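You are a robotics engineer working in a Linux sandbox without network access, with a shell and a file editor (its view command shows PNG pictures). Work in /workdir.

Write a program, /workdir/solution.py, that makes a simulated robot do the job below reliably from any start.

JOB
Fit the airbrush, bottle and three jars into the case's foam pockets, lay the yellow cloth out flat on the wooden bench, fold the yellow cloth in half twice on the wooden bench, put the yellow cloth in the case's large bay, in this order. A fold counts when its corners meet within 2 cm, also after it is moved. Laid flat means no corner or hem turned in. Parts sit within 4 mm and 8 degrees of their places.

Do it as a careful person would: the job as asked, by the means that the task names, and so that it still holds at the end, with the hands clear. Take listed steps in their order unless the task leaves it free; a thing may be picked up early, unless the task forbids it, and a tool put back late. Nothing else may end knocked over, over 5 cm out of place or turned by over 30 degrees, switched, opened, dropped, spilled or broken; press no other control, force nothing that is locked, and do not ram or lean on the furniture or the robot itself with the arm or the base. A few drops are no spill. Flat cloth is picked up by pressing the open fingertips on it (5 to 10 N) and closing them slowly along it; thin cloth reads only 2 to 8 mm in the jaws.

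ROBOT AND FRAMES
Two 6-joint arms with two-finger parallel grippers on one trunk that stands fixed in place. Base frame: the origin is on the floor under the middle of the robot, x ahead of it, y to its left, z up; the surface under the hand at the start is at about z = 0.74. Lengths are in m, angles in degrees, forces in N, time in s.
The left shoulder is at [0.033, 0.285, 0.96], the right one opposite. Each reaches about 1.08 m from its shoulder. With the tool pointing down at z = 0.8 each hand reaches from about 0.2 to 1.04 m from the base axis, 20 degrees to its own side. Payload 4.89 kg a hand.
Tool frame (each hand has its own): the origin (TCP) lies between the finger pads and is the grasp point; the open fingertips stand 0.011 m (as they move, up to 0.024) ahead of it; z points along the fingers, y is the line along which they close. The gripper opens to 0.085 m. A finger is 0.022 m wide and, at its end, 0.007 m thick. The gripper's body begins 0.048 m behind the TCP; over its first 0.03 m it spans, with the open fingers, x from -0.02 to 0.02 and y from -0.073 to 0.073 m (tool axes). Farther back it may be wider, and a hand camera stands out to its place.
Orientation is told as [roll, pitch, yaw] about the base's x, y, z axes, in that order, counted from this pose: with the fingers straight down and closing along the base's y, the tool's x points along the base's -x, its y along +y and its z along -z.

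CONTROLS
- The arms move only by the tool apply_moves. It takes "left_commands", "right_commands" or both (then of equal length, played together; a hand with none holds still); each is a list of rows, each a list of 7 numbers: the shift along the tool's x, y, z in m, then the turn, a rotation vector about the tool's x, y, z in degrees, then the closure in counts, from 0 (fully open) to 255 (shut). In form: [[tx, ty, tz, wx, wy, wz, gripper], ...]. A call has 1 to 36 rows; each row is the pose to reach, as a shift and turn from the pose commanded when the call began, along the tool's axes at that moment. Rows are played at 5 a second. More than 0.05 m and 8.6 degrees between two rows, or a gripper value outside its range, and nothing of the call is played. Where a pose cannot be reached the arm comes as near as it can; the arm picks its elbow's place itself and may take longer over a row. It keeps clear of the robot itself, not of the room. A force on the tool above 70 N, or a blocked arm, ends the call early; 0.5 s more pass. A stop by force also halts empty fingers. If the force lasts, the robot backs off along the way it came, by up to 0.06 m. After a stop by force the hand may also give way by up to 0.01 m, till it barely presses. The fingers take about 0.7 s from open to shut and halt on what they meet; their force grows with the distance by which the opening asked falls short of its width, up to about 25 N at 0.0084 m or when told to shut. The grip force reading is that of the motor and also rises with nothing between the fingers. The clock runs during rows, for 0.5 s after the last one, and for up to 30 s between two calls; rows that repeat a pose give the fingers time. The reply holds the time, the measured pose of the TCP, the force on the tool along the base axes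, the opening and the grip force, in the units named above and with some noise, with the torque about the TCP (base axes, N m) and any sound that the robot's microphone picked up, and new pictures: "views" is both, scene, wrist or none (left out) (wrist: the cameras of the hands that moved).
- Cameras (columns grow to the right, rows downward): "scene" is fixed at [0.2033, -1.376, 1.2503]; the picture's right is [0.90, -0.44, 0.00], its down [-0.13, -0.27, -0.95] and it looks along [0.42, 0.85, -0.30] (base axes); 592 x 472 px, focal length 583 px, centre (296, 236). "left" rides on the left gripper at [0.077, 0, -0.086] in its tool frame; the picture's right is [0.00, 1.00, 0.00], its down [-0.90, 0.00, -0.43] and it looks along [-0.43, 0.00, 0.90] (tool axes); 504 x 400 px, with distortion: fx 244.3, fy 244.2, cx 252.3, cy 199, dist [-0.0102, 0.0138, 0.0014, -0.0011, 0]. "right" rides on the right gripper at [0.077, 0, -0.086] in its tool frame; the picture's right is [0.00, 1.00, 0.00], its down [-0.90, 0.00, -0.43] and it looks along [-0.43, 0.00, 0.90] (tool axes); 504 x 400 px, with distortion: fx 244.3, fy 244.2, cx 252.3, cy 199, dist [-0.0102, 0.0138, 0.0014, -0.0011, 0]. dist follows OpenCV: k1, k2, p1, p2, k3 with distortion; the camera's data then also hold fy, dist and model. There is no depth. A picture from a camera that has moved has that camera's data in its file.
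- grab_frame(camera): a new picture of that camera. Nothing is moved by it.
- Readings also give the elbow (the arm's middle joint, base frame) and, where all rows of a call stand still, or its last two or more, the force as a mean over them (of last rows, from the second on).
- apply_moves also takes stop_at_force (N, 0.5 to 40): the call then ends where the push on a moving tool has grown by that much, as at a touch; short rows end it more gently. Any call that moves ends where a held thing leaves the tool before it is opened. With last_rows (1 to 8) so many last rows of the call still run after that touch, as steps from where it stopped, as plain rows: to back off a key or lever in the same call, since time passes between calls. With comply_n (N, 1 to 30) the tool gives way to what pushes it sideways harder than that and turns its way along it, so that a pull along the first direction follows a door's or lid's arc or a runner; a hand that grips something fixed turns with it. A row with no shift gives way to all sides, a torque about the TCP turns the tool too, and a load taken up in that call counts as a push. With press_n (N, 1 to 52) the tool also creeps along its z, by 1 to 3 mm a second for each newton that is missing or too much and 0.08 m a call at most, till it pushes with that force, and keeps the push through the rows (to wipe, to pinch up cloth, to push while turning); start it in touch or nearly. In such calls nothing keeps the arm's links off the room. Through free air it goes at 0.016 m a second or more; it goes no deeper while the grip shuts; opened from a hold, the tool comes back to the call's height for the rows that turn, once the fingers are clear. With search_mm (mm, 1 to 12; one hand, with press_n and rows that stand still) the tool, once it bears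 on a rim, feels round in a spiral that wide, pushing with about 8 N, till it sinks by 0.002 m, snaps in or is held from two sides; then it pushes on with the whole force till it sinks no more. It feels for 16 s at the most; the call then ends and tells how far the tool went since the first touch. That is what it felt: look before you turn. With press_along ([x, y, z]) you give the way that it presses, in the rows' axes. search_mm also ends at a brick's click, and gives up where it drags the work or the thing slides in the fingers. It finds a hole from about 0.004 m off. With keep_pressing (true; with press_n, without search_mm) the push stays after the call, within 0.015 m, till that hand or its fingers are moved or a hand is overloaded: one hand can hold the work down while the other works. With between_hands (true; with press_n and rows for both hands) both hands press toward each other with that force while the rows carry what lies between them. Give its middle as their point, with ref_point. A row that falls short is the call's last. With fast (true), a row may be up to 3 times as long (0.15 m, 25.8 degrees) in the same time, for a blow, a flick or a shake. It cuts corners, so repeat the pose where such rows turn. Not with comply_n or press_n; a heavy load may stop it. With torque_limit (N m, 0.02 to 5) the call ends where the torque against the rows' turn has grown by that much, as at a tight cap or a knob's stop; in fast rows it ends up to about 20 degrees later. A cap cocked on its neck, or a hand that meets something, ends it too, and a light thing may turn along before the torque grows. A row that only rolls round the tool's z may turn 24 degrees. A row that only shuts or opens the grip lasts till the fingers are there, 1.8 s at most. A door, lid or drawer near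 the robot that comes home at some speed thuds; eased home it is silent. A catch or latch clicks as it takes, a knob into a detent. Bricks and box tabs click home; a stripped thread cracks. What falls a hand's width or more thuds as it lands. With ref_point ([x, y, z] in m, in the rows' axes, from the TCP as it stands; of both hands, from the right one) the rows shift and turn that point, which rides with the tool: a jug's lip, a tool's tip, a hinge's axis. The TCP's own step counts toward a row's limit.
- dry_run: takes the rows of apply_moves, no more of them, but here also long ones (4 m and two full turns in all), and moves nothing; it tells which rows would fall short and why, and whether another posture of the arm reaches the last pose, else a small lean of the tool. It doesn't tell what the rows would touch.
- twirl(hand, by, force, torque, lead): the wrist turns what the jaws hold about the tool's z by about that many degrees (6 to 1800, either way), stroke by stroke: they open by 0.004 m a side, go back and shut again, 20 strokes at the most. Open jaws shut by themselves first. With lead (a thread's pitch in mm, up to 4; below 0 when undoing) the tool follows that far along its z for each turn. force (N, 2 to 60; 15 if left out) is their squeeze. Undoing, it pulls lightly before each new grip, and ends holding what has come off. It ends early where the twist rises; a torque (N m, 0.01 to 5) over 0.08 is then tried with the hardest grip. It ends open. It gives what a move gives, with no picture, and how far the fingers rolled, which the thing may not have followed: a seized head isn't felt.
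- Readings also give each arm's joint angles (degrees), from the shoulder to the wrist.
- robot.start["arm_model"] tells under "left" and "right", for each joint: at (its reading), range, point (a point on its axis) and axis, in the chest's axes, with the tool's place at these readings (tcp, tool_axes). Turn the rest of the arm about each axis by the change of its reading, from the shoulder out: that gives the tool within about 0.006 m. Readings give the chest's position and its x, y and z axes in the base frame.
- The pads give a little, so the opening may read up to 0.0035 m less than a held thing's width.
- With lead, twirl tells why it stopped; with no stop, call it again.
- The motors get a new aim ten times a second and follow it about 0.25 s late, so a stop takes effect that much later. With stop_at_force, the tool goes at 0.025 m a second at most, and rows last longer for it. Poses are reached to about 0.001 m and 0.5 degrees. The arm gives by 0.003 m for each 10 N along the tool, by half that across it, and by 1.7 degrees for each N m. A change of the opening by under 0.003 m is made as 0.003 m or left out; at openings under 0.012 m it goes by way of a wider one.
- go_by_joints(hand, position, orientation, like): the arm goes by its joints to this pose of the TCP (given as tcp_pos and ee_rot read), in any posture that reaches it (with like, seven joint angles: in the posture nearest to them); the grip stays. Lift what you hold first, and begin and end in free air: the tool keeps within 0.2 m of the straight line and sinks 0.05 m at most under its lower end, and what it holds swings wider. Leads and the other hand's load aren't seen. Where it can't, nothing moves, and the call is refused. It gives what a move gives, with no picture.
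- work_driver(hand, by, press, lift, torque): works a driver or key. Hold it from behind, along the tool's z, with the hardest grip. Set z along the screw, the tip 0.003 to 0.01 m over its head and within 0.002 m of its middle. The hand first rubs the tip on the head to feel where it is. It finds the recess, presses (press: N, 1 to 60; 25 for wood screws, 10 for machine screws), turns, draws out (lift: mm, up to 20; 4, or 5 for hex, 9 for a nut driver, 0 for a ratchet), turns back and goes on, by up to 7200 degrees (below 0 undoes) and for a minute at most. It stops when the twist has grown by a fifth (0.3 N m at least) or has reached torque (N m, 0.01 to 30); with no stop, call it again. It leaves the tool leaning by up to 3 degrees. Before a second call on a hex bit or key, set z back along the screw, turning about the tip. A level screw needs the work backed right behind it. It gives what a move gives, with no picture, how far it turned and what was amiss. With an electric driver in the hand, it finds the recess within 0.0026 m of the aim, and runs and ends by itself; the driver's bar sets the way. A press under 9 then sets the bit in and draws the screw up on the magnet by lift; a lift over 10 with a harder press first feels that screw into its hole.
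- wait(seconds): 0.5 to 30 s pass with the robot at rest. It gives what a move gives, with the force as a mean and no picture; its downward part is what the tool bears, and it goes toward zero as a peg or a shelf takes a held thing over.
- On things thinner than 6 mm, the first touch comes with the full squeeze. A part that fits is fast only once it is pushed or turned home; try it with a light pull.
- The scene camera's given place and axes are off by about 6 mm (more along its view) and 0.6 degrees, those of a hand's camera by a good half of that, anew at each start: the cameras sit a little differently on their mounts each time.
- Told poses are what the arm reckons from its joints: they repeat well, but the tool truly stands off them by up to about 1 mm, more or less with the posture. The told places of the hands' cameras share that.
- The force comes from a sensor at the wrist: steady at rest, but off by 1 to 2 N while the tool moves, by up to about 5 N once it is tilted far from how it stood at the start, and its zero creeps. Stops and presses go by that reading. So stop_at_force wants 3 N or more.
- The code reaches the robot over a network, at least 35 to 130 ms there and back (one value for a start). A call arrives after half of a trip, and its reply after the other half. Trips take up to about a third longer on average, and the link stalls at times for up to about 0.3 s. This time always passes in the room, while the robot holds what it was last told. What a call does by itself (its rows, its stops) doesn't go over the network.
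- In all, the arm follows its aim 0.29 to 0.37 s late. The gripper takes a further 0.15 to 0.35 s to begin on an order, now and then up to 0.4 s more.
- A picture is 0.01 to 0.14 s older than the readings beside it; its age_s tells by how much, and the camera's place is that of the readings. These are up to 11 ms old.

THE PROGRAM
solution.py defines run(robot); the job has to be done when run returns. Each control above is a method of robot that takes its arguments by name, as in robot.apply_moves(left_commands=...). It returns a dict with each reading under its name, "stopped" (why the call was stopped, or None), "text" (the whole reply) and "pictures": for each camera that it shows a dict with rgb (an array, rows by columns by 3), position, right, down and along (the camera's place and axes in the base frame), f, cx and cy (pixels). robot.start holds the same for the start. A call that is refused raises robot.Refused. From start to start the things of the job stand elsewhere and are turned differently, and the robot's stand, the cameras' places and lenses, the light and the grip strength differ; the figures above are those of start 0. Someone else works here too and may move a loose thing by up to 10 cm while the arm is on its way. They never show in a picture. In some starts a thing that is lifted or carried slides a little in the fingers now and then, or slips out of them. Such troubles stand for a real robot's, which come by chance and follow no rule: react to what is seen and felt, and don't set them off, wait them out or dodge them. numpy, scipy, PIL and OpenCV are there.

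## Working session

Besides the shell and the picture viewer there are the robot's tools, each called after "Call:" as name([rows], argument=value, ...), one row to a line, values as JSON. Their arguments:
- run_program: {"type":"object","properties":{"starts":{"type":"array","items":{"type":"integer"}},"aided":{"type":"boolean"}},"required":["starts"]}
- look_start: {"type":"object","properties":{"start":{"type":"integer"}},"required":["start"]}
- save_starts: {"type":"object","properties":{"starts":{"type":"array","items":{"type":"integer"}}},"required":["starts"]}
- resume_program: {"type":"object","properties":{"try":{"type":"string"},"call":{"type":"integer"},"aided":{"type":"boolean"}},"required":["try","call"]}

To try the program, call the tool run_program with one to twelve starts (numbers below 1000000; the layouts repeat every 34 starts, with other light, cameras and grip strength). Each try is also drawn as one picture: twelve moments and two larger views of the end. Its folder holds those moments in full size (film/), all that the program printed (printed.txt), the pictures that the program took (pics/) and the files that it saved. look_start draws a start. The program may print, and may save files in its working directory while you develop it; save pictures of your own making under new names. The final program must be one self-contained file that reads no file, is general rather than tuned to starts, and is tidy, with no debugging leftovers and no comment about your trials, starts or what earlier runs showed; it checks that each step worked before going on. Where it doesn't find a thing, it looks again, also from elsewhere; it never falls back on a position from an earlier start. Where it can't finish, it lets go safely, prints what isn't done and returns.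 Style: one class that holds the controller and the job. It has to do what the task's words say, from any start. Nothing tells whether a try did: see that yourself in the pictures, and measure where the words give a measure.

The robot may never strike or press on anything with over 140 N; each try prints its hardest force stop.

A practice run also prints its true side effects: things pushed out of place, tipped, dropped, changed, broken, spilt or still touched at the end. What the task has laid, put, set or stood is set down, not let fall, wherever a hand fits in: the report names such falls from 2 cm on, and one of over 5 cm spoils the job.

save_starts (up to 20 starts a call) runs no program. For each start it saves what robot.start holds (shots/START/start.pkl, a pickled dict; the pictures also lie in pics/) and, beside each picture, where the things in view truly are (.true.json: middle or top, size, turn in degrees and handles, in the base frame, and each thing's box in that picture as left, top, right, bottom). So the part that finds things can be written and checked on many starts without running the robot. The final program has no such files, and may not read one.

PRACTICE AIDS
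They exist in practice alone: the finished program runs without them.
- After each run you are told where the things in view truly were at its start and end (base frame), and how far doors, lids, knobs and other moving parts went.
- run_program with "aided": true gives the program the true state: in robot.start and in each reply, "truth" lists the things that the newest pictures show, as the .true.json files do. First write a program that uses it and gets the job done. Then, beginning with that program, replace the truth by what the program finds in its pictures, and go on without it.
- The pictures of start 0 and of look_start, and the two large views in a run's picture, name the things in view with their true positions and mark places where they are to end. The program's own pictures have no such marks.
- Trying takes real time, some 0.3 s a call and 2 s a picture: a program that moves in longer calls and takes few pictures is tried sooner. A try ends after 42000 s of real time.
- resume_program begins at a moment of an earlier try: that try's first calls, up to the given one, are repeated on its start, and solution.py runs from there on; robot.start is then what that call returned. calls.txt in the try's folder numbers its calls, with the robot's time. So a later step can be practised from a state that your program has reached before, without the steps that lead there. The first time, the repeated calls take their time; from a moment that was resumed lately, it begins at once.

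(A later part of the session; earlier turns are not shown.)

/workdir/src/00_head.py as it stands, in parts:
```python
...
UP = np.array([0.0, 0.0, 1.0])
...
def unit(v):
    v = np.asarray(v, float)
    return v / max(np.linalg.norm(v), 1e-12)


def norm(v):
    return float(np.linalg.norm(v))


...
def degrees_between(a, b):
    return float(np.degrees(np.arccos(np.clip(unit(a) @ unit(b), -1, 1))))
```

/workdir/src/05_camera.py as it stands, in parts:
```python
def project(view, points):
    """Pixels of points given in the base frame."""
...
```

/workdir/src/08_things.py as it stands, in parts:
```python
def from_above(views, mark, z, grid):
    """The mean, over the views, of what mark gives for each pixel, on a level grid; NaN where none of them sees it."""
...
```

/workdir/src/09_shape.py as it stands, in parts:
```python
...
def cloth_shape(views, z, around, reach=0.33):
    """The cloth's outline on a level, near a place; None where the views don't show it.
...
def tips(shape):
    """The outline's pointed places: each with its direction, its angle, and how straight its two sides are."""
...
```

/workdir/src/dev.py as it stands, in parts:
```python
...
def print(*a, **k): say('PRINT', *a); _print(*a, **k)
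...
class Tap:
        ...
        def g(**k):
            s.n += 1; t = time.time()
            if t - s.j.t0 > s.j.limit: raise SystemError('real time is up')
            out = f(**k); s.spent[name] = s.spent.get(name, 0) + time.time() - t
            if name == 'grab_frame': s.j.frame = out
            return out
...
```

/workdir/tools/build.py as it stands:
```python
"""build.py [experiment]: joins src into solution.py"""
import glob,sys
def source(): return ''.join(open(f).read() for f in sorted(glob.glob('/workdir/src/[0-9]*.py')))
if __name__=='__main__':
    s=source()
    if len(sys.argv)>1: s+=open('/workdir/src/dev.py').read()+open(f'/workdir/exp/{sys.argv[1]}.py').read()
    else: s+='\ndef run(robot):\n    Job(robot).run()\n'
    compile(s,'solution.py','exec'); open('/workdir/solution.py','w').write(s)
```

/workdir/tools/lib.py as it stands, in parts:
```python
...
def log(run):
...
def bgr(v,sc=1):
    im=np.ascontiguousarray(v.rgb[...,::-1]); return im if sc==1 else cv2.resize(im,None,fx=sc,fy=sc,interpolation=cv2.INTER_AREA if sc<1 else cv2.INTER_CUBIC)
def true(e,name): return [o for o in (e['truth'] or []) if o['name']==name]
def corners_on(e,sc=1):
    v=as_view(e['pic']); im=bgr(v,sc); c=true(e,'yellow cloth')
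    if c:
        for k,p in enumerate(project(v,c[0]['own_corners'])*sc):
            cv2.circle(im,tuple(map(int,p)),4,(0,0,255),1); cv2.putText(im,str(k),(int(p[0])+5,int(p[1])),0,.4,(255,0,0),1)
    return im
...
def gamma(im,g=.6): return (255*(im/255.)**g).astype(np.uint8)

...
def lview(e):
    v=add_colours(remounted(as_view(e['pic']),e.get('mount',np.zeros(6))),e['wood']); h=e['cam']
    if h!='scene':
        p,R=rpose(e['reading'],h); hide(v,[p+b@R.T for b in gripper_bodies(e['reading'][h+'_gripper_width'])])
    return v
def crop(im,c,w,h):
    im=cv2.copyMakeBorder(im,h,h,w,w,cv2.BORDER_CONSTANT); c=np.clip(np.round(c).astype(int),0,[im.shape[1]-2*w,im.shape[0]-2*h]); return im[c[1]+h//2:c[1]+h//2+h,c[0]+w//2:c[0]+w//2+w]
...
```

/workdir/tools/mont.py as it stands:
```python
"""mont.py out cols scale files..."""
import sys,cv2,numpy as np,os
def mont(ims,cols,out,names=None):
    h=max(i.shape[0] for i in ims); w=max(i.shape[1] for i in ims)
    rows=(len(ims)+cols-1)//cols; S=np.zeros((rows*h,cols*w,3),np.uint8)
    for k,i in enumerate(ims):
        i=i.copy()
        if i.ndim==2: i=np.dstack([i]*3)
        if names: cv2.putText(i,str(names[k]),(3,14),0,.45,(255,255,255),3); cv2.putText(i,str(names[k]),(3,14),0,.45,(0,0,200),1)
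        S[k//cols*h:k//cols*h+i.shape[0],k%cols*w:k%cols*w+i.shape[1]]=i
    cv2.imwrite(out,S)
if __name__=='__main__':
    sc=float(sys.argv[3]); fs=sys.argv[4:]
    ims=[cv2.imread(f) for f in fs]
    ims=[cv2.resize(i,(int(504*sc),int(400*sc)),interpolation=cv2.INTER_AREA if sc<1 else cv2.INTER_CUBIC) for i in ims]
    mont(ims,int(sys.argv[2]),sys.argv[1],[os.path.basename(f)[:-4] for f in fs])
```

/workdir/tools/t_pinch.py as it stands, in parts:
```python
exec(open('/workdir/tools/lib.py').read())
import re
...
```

```bash
cd /workdir; grep -n -A22 "^SHAPE 98" runs/013_start12/dev.txt | sed -E 's/ +/ /g; s/([^0-9])0\./\1./g; s/, /,/g' | cut -c1-260 | grep -v look
```

```text
459:SHAPE 98 area .98 sure 1.00 size [330.8 322.1] ex 9.9 lack 13.1 blunt [ 6. 17.7 4.2 .9] tips [(91,10),(90,4),(87,5),(91,4)]
460-TRUE seen open .98 sides [304. 332. 337. 334.] diag [468. 456.] z [2. 1. 1. 1.]
461-NEAT 0 2 seen False true False
462- [471 891/4018] l [.5355,.1411,.8899] [.1,.2,-83.8] w=.0499 F=[-.4,.2,.3] | r [.5389,-.15,.8904] [-.2,.1,65.7] w=.0492 F=[.0,-.1,.3] move hurry lee .035 
463- [472 893/4023] l [.5357,.1404,.7907] [-.2,-.2,-84.2] w=.0499 F=[-.3,.5,-.1] | r [.5391,-.1492,.7915] [.4,.1,65.6] w=.0492 F=[.3,.0,.1] move come lee .083 
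464- [473 896/4034] l [.5357,.1401,.7658] [.1,.2,-83.7] w=.0499 F=[-.4,.3,.7] | r [.5391,-.1497,.7662] [-.1,.2,65.6] w=.0492 F=[.3,-.3,-.2] move pinch lee .058 
465- [474 897/4051] l [.5356,.14,.7619] [.1,.1,-83.7] w=.0504 F=[-.1,-.2,7.9] T=[-.11,.01,-.01] | r [.5395,-.1496,.7627] [-.1,.2,65.7] w=.0496 F=[-.8,-.7,8.4] T=[-.01,.13,.0] press pinch lee .058 
466- [475 907/4135] l [.5364,.1401,.7648] [.2,-.3,-83.7] w=.0024 F=[-.4,-1.2,9.2] T=[-.09,.03,-.03] | r [.5389,-.1489,.7658] [-.1,.2,65.7] w=.006 F=[-1.5,-.7,9.5] T=[-.02,.15,-.01] pinch pinch lee .054 
467- [476 908/4153] l [.5354,.1404,.787] [.0,-.2,-83.7] w=.0024 F=[.1,-.1,.0] | r [.5386,-.1494,.7873] [-.1,.2,65.7] w=.0024 F=[.2,.3,-.3] move shift lee .061 
469-PINCH spread True [('l',[536.0,141.0],6),('r',[539.0,-149.0],156)] l c0 [ 12. -24. 46.] w=2.4 | r c1 [24. 6. 46.] w=2.4
470- [479 913/4203] l [.7857,.1359,1.0399] [.0,.2,-89.7] w=.0024 F=[-.6,.1,-.1] | r [.7886,-.1539,1.0408] [-.2,.0,90.4] w=.0024 F=[.4,.2,-.4] move spread lee .092 
471- [480 915/4221] l [.8964,.132,1.064] [22.1,.1,-90.0] w=.0024 F=[-.1,1.0,.6] | r [.8978,-.1581,1.0631] [-21.9,-.3,90.0] w=.0024 F=[-.3,1.2,-2.1] move carry_to lee .193 
472- [481 918/4248] l [.8967,.1394,1.0635] [22.0,.0,-90.0] w=.0024 F=[.4,-1.2,1.0] T=[-.31,.18,-.18] stretch stretch lee .195 
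474-STRETCH .297 l c0 [ 8. -23. 44.] w=2.4 | r c1 [25. 10. 44.] w=2.4
475-DRAG spread ['left','right'] end [ .5575 -.0125] out -180 swing -0 lean 22 gap .050
476- [484 920/4273] l [.8965,.1353,1.0644] [22.0,.0,-90.0] w=.0024 F=[.8,-.2,.5] | r [.899,-.1604,1.0642] [-22.3,-.1,90.1] w=.0024 F=[-.5,2.4,-2.0] move carry_to lee .199 
478-TRUE hanging open .08 sides [329. 244. 333. 238.] diag [406. 412.] z [274. 279. 35. 37.]
479- [487 926/4334] l [.5767,.1346,.7924] [.1,.0,-90.1] w=.0024 F=[-.4,-1.2,.7] | r [.5774,-.16,.7937] [.0,.4,89.9] w=.0024 F=[.1,1.9,-.2] move drag lee .085 
480- [488 927/4347] l [.5566,.1352,.7855] [.1,.0,-90.1] w=.0024 F=[.0,-1.5,-.1] | r [.5591,-.1601,.7856] [.0,-.4,89.9] w=.0024 F=[.9,1.5,-.2] move drag lee .077 
```

```bash
cd /workdir; cat > /tmp/v.py <<'EOF'
exec(open('/workdir/tools/lib.py').read())
ims=[]
for s,idx,k in ((10,(115,120,125,130,135),1),(7,(90,95,100,105),3),(7,(90,95,100,105),2),(1,(124,129),2),(9,(113,),0),(9,(113,),3),(14,(118,),0)):
    L=log(f'013_start{s}')
    for i in idx:
        e=L[i]; v=lview(e); c=np.array(true(e,'yellow cloth')[0]['own_corners'])[k]; px=project(v,c)
        im=cv2.resize(gamma(crop(bgr(v),px,70,70),.8),None,fx=4,fy=4,interpolation=cv2.INTER_CUBIC); cv2.circle(im,(140,140),3,(0,0,255),1); cv2.putText(im,f'{s}:{i} c{k} z{1000*(c[2]-.74):.0f}',(2,14),0,.5,(0,0,0),1); ims.append(im)
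cv2.imwrite('v/a.png',np.vstack([np.hstack(ims[i:i+6]) for i in (0,6,12)]))
EOF
rm -f v/a.png; python3 /tmp/v.py
```

```text
(no output)
```

View /workdir/v/a.png

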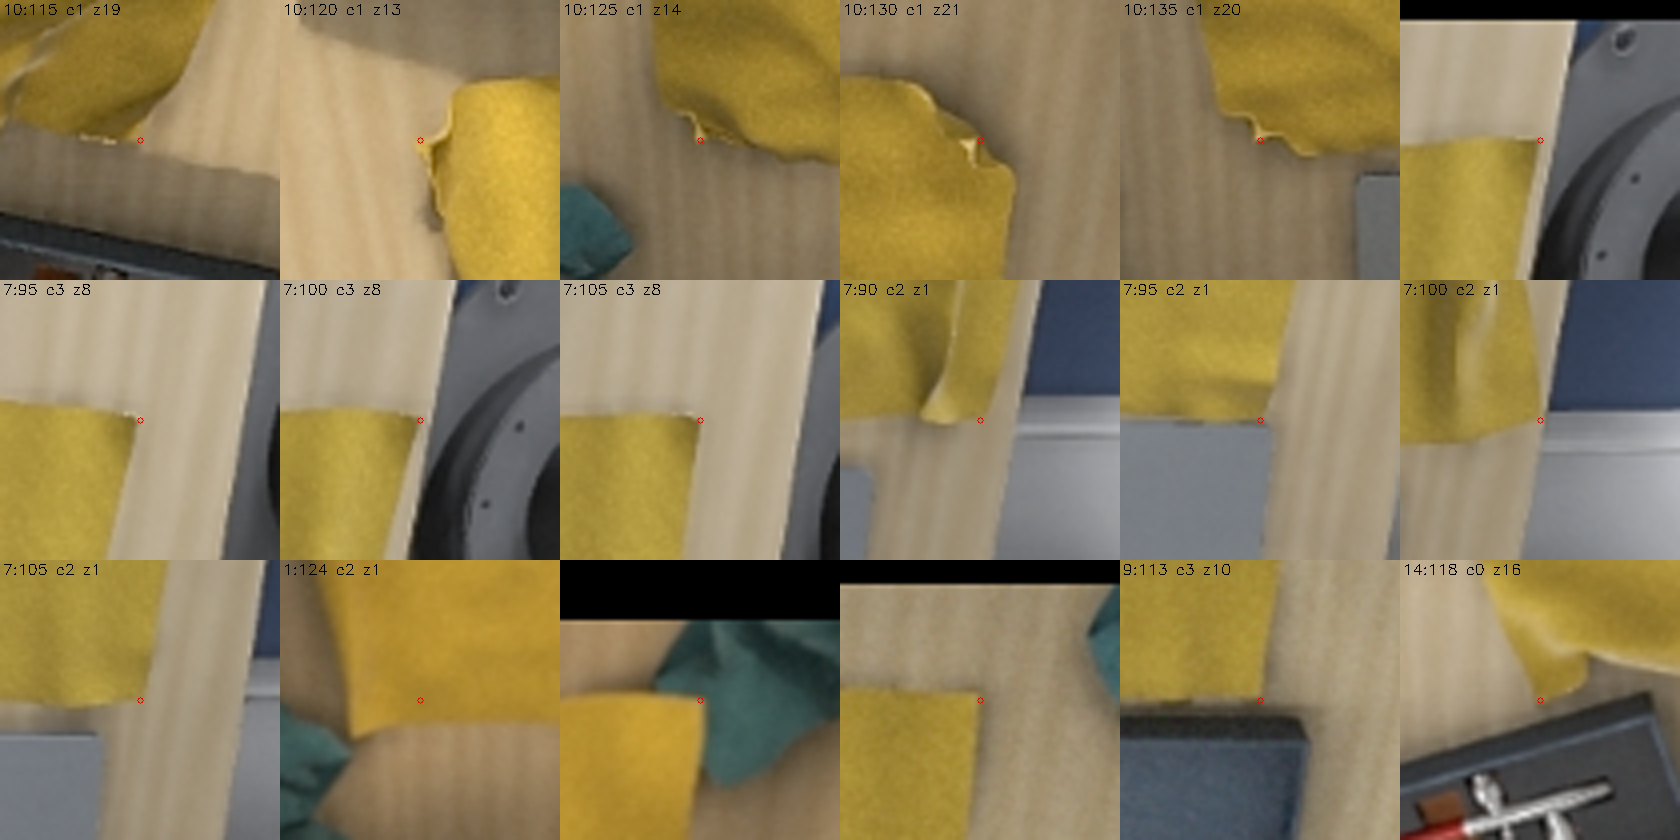

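```bash
cd /workdir; cat > tools/shapes.py <<'EOF'
exec(open('/workdir/tools/lib.py').read())
import re
def seen_shapes(run,starts):
    for s in starts:
        L=log(f'{run}_start{s}')
        for i in [int(m) for m in re.findall(r'^SHAPE (\d+)',open(f'/workdir/runs/{run}_start{s}/dev.txt').read(),re.M)]:
            k=i
            while 'see_cloth' in L[k-1]['tag'] and L[k]['call']-L[k-1]['call']<6 and i-k<2: k-=1
            V=[lview(e) for e in L[k:i+1]]; c=true(L[i],'yellow cloth')[0]; C=np.array(c['own_corners'])
            sh=cloth_shape(V,.742,np.array(c['centre'])); yield s,i,V,sh,C,c['lies_open']
EOF
cat > /tmp/s.py <<'EOF'
exec(open('/workdir/tools/shapes.py').read())
rows=[]
for s,i,V,sh,C,op in seen_shapes('013',(1,3,4,5,6,7,9,10,11,12,14,15)):
    if sh.area<.66*.33**2 : continue
    T=tips(sh); out=[]
    for a,b in itertools.combinations(T,2):
        d=norm(a.p-b.p)
        if not(.24<d<.38 and 45<degrees_between(a.out,b.out)<135): continue
        line=unit(b.p-a.p); inw=np.cross(UP,line); inw*=np.sign(inw@(sh.middle-a.p))
        q=sh.rim-a.p; sel=(q@line>.01)&(q@line<d-.01)&(q@inw<.07); bow=np.abs(q[sel]@inw).max()
        u,w=np.mgrid[.008:d-.008:.003,.006:.07:.003]; G=a.p+u[...,None]*line+w[...,None]*inw
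        br=np.log(from_above(V,lambda v:v.light,.742,G)); br=ndimage.gaussian_filter(br,[2,.6]); g=np.abs(np.diff(br,axis=1)); ruf=np.nanmean(np.nanmax(g[:,:12],axis=1))
        err=[np.linalg.norm(C[:,:2]-t.p[:2],axis=1).min() for t in (a,b)]
        rows.append((s,i,d,a.angle,b.angle,a.flaw,b.flaw,bow,ruf,*err,op))
pickle.dump(np.array(rows),open('/tmp/rows.pkl','wb'))
EOF
python3 /tmp/s.py 2>&1 | grep -v Warn | tail -3; cat > /tmp/s2.py <<'EOF'
import pickle,numpy as np
R=pickle.load(open('/tmp/rows.pkl','rb')); key=R[:,0]*1000+R[:,1]
for k in np.unique(key)[::2]:
    r=R[key==k]; print(int(k),'%.2f'%r[0,11],' | '.join('%s%3.0f a%2.0f f%2.0f b%2.0f r%2.0f'%('*' if max(x[9:11])<.011 else ' ',1000*x[2],max(abs(x[3]-90),abs(x[4]-90)),1000*max(x[5:7]),1000*x[7],1000*x[8]) for x in r))
EOF
python3 /tmp/s2.py
```

```text
1124 0.88  313 a27 f13 b69 r129 | *331 a 3 f 4 b 4 r15 |  335 a27 f13 b32 r113 |  284 a16 f 6 b 8 r22
5076 0.75  272 a48 f24 b69 r50 |  256 a40 f 3 b 7 r15 |  330 a37 f 5 b69 r28 |  335 a48 f24 b69 r74 |  281 a12 f 4 b 4 r15
5086 0.90 *332 a 1 f 6 b 4 r15 |  296 a 7 f 6 b 3 r16 |  304 a 2 f 6 b 2 r15 |  337 a 7 f 6 b 7 r42
5096 0.96 *334 a 4 f 4 b 3 r16 |  298 a 4 f 5 b 2 r16 | *326 a 8 f 8 b 2 r13 |  328 a 8 f 8 b11 r67
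5106 1.00 *333 a 3 f 3 b 3 r15 | *331 a 6 f 5 b 2 r12 | *334 a 3 f 6 b 3 r29 | *330 a 6 f 6 b 4 r19
6080 0.80  334 a 5 f10 b13 r63 |  299 a 5 f10 b69 r14 |  257 a 9 f 5 b 1 r80 | *313 a 9 f 5 b 4 r14
6090 0.80  324 a25 f12 b14 r58 |  299 a 3 f 6 b 3 r19 |  258 a25 f12 b 6 r62 | *321 a 4 f 4 b 5 r16
6100 0.83  329 a 5 f 7 b 7 r51 |  301 a10 f 7 b 3 r41 |  258 a 5 f 6 b 3 r46 | *324 a10 f 6 b 5 r19
6110 0.83  340 a15 f10 b69 r42 |  298 a12 f11 b 6 r37 |  250 a15 f 5 b 2 r40 | *320 a12 f11 b 9 r16
7090 0.97 *336 a 2 f 3 b 2 r15 | *335 a 3 f 7 b 6 r94 | *331 a 7 f 6 b 2 r14 | *302 a 7 f 7 b 7 r30
7100 0.97 *335 a 2 f 5 b 3 r15 | *314 a 8 f 5 b37 r86 | *335 a 4 f 6 b 2 r14 | *329 a 8 f 6 b70 r16
9103 0.83  258 a 9 f 5 b 4 r31 |  334 a 9 f 4 b18 r20 |  328 a 4 f 5 b 7 r16 |  285 a 3 f 4 b 4 r12
9113 0.98 *329 a 3 f 8 b 7 r17 | *334 a 5 f 5 b 3 r18 | *331 a 3 f 8 b 2 r13 | *327 a 5 f 5 b 8 r17
10120 0.94 *319 a37 f 7 b20 r42 | *335 a 4 f 4 b 3 r15 | *336 a16 f13 b69 r16
10130 0.92 *328 a 3 f 6 b 2 r29 | *328 a20 f10 b69 r81 |  300 a33 f 5 b 2 r25 |  317 a33 f10 b70 r68
11099 0.71 *328 a28 f16 b70 r16 |  316 a53 f23 b70 r58 |  305 a53 f23 b69 r76
12098 0.98 *324 a 1 f10 b38 r14 | *301 a 1 f10 b17 r37 | *334 a 2 f 5 b 2 r 9 | *332 a 2 f 5 b 5 r12
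12108 0.94  296 a 1 f 5 b 1 r13 | *330 a 2 f 5 b 2 r14 |  329 a 6 f 5 b 9 r43 | *332 a 6 f 5 b 5 r12
12118 0.92  312 a 5 f 6 b 3 r11 | *322 a 5 f 9 b13 r55 |  335 a 0 f 5 b 3 r24 |  304 a 2 f 9 b 5 r14
14108 0.78 *326 a10 f10 b65 r19 |  337 a20 f11 b70 r77 |  304 a20 f11 b69 r11
14118 0.77 *332 a32 f17 b69 r21 |  340 a14 f 9 b 7 r29 |  289 a14 f 9 b69 r11
15124 0.82  301 a 6 f 8 b14 r90 | *320 a 3 f 4 b69 r23 |  252 a 6 f 8 b 9 r66 | *332 a 1 f 3 b 7 r16
15134 0.89  321 a15 f 9 b 9 r30 | *320 a 5 f 9 b10 r34 |  273 a15 f 4 b 3 r25 | *330 a 4 f 4 b 4 r14
```

```bash
cd /workdir && ls && wc -l src/* exp/* | tail -50 && cat src/00_head.py src/09_shape.py
```

```text
exp
pics
runs
shots
solution.py
src
start0
tools
v
   140 src/00_head.py
    41 src/05_camera.py
   105 src/06_colour.py
    81 src/07_edges.py
   109 src/08_things.py
   222 src/09_parts.py
   119 src/09_shape.py
    24 src/10_class.py
    98 src/20_arm.py
   157 src/30_motion.py
   109 src/40_look.py
   319 src/50_pack.py
    61 src/60_space.py
   120 src/70_air.py
   124 src/75_lay.py
   195 src/80_cloth.py
   130 src/dev.py
    37 exp/c1.py
    63 exp/c2.py
    35 exp/c3.py
    56 exp/c4.py
    61 exp/c5.py
    38 exp/c6.py
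    59 exp/common.py
    26 exp/d1.py
     2 exp/p1.py
  2531 total
"""Packs an airbrush kit into its case, then spreads, folds and stows the yellow cloth."""
import itertools
from types import SimpleNamespace as Record

import cv2
import numpy as np
from scipy import ndimage, optimize
from scipy.spatial.transform import Rotation

HANDS = ("left", "right")
OTHER = {"left": "right", "right": "left"}
UP = np.array([0.0, 0.0, 1.0])
TOOL_DOWN = np.diag([-1.0, 1.0, -1.0])
FULL_OPENING = 0.0853
CAMERA_PLACE = np.array([0.077, 0.0, -0.086])
HAND_BALLS = np.array([[0.08, 0, -0.095, 0.032], [0.05, 0, -0.125, 0.03], [0, 0.045, -0.06, 0.028],
                       [0, -0.045, -0.06, 0.028], [0, 0.035, -0.01, 0.022], [0, -0.035, -0.01, 0.022],
                       [0, 0, 0.005, 0.02]])
FINGER_REACH = 0.0238
CLEAR_HEIGHT = 0.15
# Straight pieces of the open gripper's outline as its own camera sees it: one half, tool axes, mm.
GRIPPER_EDGES = np.array([[9.1, -43.1, 9.0, 9.2, -47.8, 9.1], [-10.9, -42.4, -25.7, -10.9, -42.5, 8.4],
                          [-9.1, -42.9, 11.0, 5.4, -42.8, 11.0], [-11.0, -45.4, -27.0, -11.0, -42.3, -27.0],
                          [17.2, -21.7, -58.7, 17.1, -29.1, -50.1], [11.0, -7.2, -49.7, 10.9, -13.6, -49.6],
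                          [10.9, -0.6, -51.6, 10.6, -6.0, -50.0], [7.7, -55.1, -9.7, 7.7, -55.1, -24.6],
                          [8.4, -58.4, -32.6, 7.9, -65.3, -34.6]]).reshape(-1, 2, 3) / 1000

BENCH_SIZE = (0.79, 1.19)
BOARD_SIZE = (0.2, 0.24, 0.008)
MAP_STEP, SHAPE_STEP = 0.004, 0.0015
SURVEY_STOPS, SURVEY_HEIGHT = [(0.4, 0.36, -0.16), (0.56, 0.3, -0.24), (0.72, 0.36, -0.16)], 0.33

# The case in its own axes: the origin under its middle, the large bay toward +y.
CASE_SIZE = (0.2386, 0.3426, 0.0315)
BAY_MIDDLE, BAY_SIZE = np.array([0.0, 0.066, 0.004]), (0.232, 0.204)
FOAM_TOP, POCKET_FLOOR = 0.0245, 0.0135
ROUND_POCKETS = [(0.0838, -0.0677, 0.0199), (0.0239, -0.0657, 0.0164), (-0.0319, -0.0657, 0.0164), (-0.0877, -0.0657, 0.0164)]
AIRBRUSH_POCKET = np.array([
    (-81.7, -138), (-81.7, -121.2), (-52.7, -121.2), (-52.7, -95.8), (-33.1, -95.8), (-33.1, -121.2), (-18.6, -121.2),
    (-18.6, -111.4), (-7, -111.4), (-7, -121.2), (3.1, -121.2), (3.1, -103.7), (30.8, -103.7), (30.8, -121.2),
    (71.8, -121.2), (71.8, -138), (30.8, -138), (30.8, -155.5), (3.1, -155.5), (3.1, -138), (-3, -138), (-3, -163.5),
    (-22.9, -163.5), (-22.9, -138)]) / 1000

CASE_SHARE = 0.32
PACK_STEPS = 26

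CLOTH_SIDE = 0.33
HANG_HEIGHT = 0.52
HOLDS_CLOTH = 0.0007
CLOTH_STEPS = 40
PINCH = 0.05
HEM_IN, SIDE_IN, FOLD_IN = 0.014, 0.016, 0.022
MOST_PUSH = 0.038


class Trouble(Exception):
    """A step that can't be done."""


def unit(v):
    v = np.asarray(v, float)
    return v / max(np.linalg.norm(v), 1e-12)


def norm(v):
    return float(np.linalg.norm(v))


def wrap(degrees):
    return (degrees + 180.0) % 360.0 - 180.0


def turn(axis, degrees):
    return Rotation.from_rotvec(unit(axis) * degrees, degrees=True).as_matrix()


def tool(roll=0.0, pitch=0.0, yaw=0.0):
    """Tool axes (as columns) for an orientation as the robot tells it."""
    return Rotation.from_euler("xyz", [roll, pitch, yaw], degrees=True).as_matrix() @ TOOL_DOWN


def heading(v):
    return float(np.degrees(np.arctan2(v[1], v[0])))


def toward(degrees):
    return np.array([np.cos(np.radians(degrees)), np.sin(np.radians(degrees)), 0.0])


def at_height(p, z):
    return np.array([p[0], p[1], z], float)


def finger_reach(opening):
    """How far the fingertips stand ahead of the TCP."""
    return float(np.interp(opening, [0, 0.02, 0.04, 0.055, 0.07, FULL_OPENING], [FINGER_REACH, 0.0237, 0.0225, 0.0202, 0.0165, 0.011]))


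def angle_about(axis, a, b):
    """Angle from a to b round the axis."""
    a, b = a - axis * (a @ axis), b - axis * (b @ axis)
    return float(np.degrees(np.arctan2(axis @ np.cross(a, b), a @ b)))


def gap_between(balls, others):
    return float(np.min(np.linalg.norm(balls[:, None, :3] - others[None, :, :3], axis=2) - balls[:, 3:] - others[:, 3]))


def box_at(middle, yaw, size, top, rounding=0.0):
    return Record(middle=at_height(middle, 0), yaw=yaw, half=np.array(size[:2]) / 2 - rounding, top=top, rounding=rounding)


def outside(box, points):
    """Level distance of points from an upright box, below zero inside it."""
    local = np.abs((np.asarray(points)[..., :2] - box.middle[:2]) @ turn(UP, box.yaw)[:2, :2]) - box.half
    return np.linalg.norm(np.maximum(local, 0), axis=-1) + np.minimum(local.max(axis=-1), 0) - box.rounding


def placed(frame, pose):
    """A pose that is given in a frame's axes, in the axes that the frame is given in."""
    return frame[0] + frame[1] @ pose[0], frame[1] @ pose[1]


def relative(frame, pose):
    return frame[1].T @ (pose[0] - frame[0]), frame[1].T @ pose[1]


def backed(pose, distance):
    """A tool pose, drawn back along the fingers."""
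    return pose[0] - distance * pose[1][:, 2], pose[1]


def lifted(pose, height):
    return pose[0] + height * UP, pose[1]


def degrees_between(a, b):
    return float(np.degrees(np.arccos(np.clip(unit(a) @ unit(b), -1, 1))))


def yellowness(view):
    """How much of each pixel the yellow cloth fills, from 0 to 1."""
    mask, pale = yellow(view) & view.seen, 1 - np.exp(view.blue)
    if mask.sum() < 100:
        return np.zeros(mask.shape)
    return np.maximum(np.clip(pale / np.median(pale[mask]), 0, 1) * grown(mask, 2), ~grown(~mask, 2))


def cloth_shape(views, z, around, reach=0.33):
    """The cloth's outline on a level, near a place; None where the views don't show it.

    The rim's points are in order; those that border on what is hidden aren't sure."""
    grid = np.stack(np.mgrid[-reach:reach:SHAPE_STEP, -reach:reach:SHAPE_STEP, 0:1], axis=-1)[:, :, 0] + at_height(around, 0)
    level = from_above(views, yellowness, z, grid)
    found = patches(np.nan_to_num(level) > 0.5, 0.001 / SHAPE_STEP ** 2)
    if not found:
        return None
    mask = ndimage.binary_fill_holes(found[0])
    column, row = max(cv2.findContours(mask.astype(np.uint8), cv2.RETR_EXTERNAL, cv2.CHAIN_APPROX_NONE)[0], key=len)[:, 0].T
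    hidden = grown(np.pad(np.isnan(level), 1, constant_values=True), 3)[1:-1, 1:-1]
    rim = ndimage.gaussian_filter1d(grid[row, column], 0.8, axis=0, mode="wrap")
    return Record(rim=rim, sure=~hidden[row, column], inner=grid[mask], middle=grid[mask].mean(axis=0), area=mask.sum() * SHAPE_STEP ** 2)


def tips(shape):
    """The outline's pointed places: each with its direction, its angle, and how straight its two sides are."""
    rim, count = shape.rim, len(shape.rim)
    near, far = (int(length / SHAPE_STEP / 1.1) for length in (0.008, 0.04))
    before, after = np.roll(rim, far, axis=0) - rim, np.roll(rim, -far, axis=0) - rim
    bulge = np.cross(before, after)[:, 2] * np.sign(np.cross(rim - shape.middle, before)[:, 2].sum())
    angle = np.degrees(np.arctan2(bulge, (before * after).sum(axis=1))) % 360 + 1e-6 * np.arange(count)
    found = []
    for k in np.flatnonzero((angle < 135) & (angle == ndimage.minimum_filter1d(angle, 2 * far + 1, mode="wrap")) & shape.sure):
        sides = [rim[(k + way * np.arange(near, far + near)) % count] for way in (-1, 1)]
        ways = [unit(side[-4:].mean(axis=0) - side[:4].mean(axis=0)) for side in sides]
        crooked = max(np.abs(np.cross(side - side.mean(axis=0), way)[:, 2]).max() for side, way in zip(sides, ways))
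        crossing = meet([side.mean(axis=0) for side in sides], ways)[0]
        blunt = float(np.linalg.norm(rim - crossing, axis=1).min())
        found.append(Record(p=crossing if blunt < 0.008 else rim[k], out=-unit(ways[0] + ways[1]), angle=degrees_between(*ways),
                            flaw=blunt + 2 * crooked))
    return found


def bounds(shape):
    """The rectangle that the outline follows best: its middle, axes and size, and how far the outline strays from it."""
    points = shape.rim[shape.sure]
    middle, size, yaw = cv2.minAreaRect((1000 * shape.rim[:, :2]).astype(np.float32))
    box = lambda x: box_at(x[:2], x[2], x[3:], 0)
    x = optimize.least_squares(lambda x: outside(box(x), points), [*np.divide(middle, 1000), yaw, *np.divide(size, 1000)],
                               loss="soft_l1", f_scale=0.001, x_scale=[1, 1, 300, 1, 1]).x
    axes, strays = turn(UP, x[2]), outside(box(x), points)
    corners = at_height(x, 0) + np.array([(1, 1, 0), (-1, 1, 0), (-1, -1, 0), (1, -1, 0)]) * [x[3], x[4], 0] / 2 @ axes.T
    return Record(middle=at_height(x, 0), axes=axes, size=x[3:] + SHAPE_STEP, corners=corners, excess=float(strays.max()), lack=float(-strays.min()),
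                  blunt=np.linalg.norm(points - corners[:, None], axis=2).min(axis=1))


def hanging_tip(views, rise):
    """The lowest corner of hanging cloth, from views all round in axes whose z points down; None where they don't show it.

    Gives its length, the place to take it so far above its tip, and the level direction in which it lies there."""
    masks = [(patches(yellow(view) & view.seen, 1500) or [None])[0] for view in views]
    if any(mask is None for mask in masks):
        return None
    sights = [rays(view, np.argwhere(mask)[:, ::-1]) for view, mask in zip(views, masks)]
    origins = np.array([view.origin for view in views])
    lowest = np.array([unit(d[d[:, 2] > d[:, 2].max() - 0.005].mean(axis=0)) for d in sights])
    misses = lambda p: np.linalg.norm(np.cross(p - origins, lowest), axis=1)
    groups = [list(group) for size in (2, 3, 4) for group in itertools.combinations(range(len(views)), size)]
    tip = min((meet(origins[group], lowest[group])[0] for group in groups), key=lambda p: np.minimum(misses(p), 0.009).sum() + 0.1 * misses(p).sum())
    across, middles, widths = [], [], []
    for origin, d in zip(origins, sights):
        ahead = unit((tip - origin) * [1, 1, 0])
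        points = origin + d * ((tip - origin) @ ahead / (d @ ahead))[:, None] - tip
        across.append(np.cross(UP, ahead))
        band = np.append(points[(np.abs(points[:, 2] + rise) < 0.002) & (np.abs(points @ across[-1]) < 0.06)] @ across[-1], 0)
        middles.append((band.max() + band.min()) / 2)
        widths.append(np.ptp(band))
    x, y, _ = np.transpose(across)
    _, even, odd = np.linalg.lstsq(np.c_[np.ones(len(x)), x * x - y * y, 2 * x * y], np.square(widths), rcond=None)[0]
    return Record(length=tip[2], grip=tip + np.linalg.lstsq(across, middles, rcond=None)[0] - rise * UP,
                  along=toward(heading([even, odd]) / 2), miss=float(np.sort(misses(tip))[-2]))


def roughness(tip):
    return tip.flaw + 2e-4 * abs(tip.angle - 90)


def halfway(shape, point, way):
    """The point midway between the two hems that a line through a point crosses."""
    near = shape.rim[np.abs((shape.rim - point) @ np.cross(UP, way)) < 0.012]
    offsets = (near - point) @ way
    return point + way * (np.median(offsets[offsets > 0]) + np.median(offsets[offsets < 0])) / 2


def neat(shape, folds, lays):
    """Whether the outline is that of the cloth lying flat, or folded so many times; less strictly after many lays."""
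    box, slack = bounds(shape), 1 + 0.15 * max(lays - 4, 0)
    wanted = CLOTH_SIDE * np.array([(1, 1), (0.5, 1), (0.5, 0.5)][folds])
    off = np.sort(box.size) - wanted
    if folds:
        return bool(off.max() < 0.016 * slack and off.min() > -0.03 * slack and max(box.excess, box.lack) < 0.018 * slack)
    return bool(off.max() < 0.015 and off.min() > -0.01 * slack and max(box.excess, box.lack) < 0.008 * slack and box.blunt.max() < 0.011 * slack)


def rim_of(corners):
    """Points round a level polygon."""
    corners = np.c_[corners, np.zeros(len(corners))]
    return np.vstack([corners, along_lines(np.stack([corners, np.roll(corners, -1, axis=0)], axis=1), 0.03)[0]])


def oblong(behind, length, width):
    return rim_of([(-behind, width / 2), (-behind, -width / 2), (length - behind, -width / 2), (length - behind, width / 2)])


def squared(pose, line):
    """A pose turned about the vertical, the shorter way, till its jaws close square to a line."""
    return pose[0], turn(UP, wrap(2 * (heading(line) - heading(pose[1][:, 0]))) / 2) @ pose[1]
```

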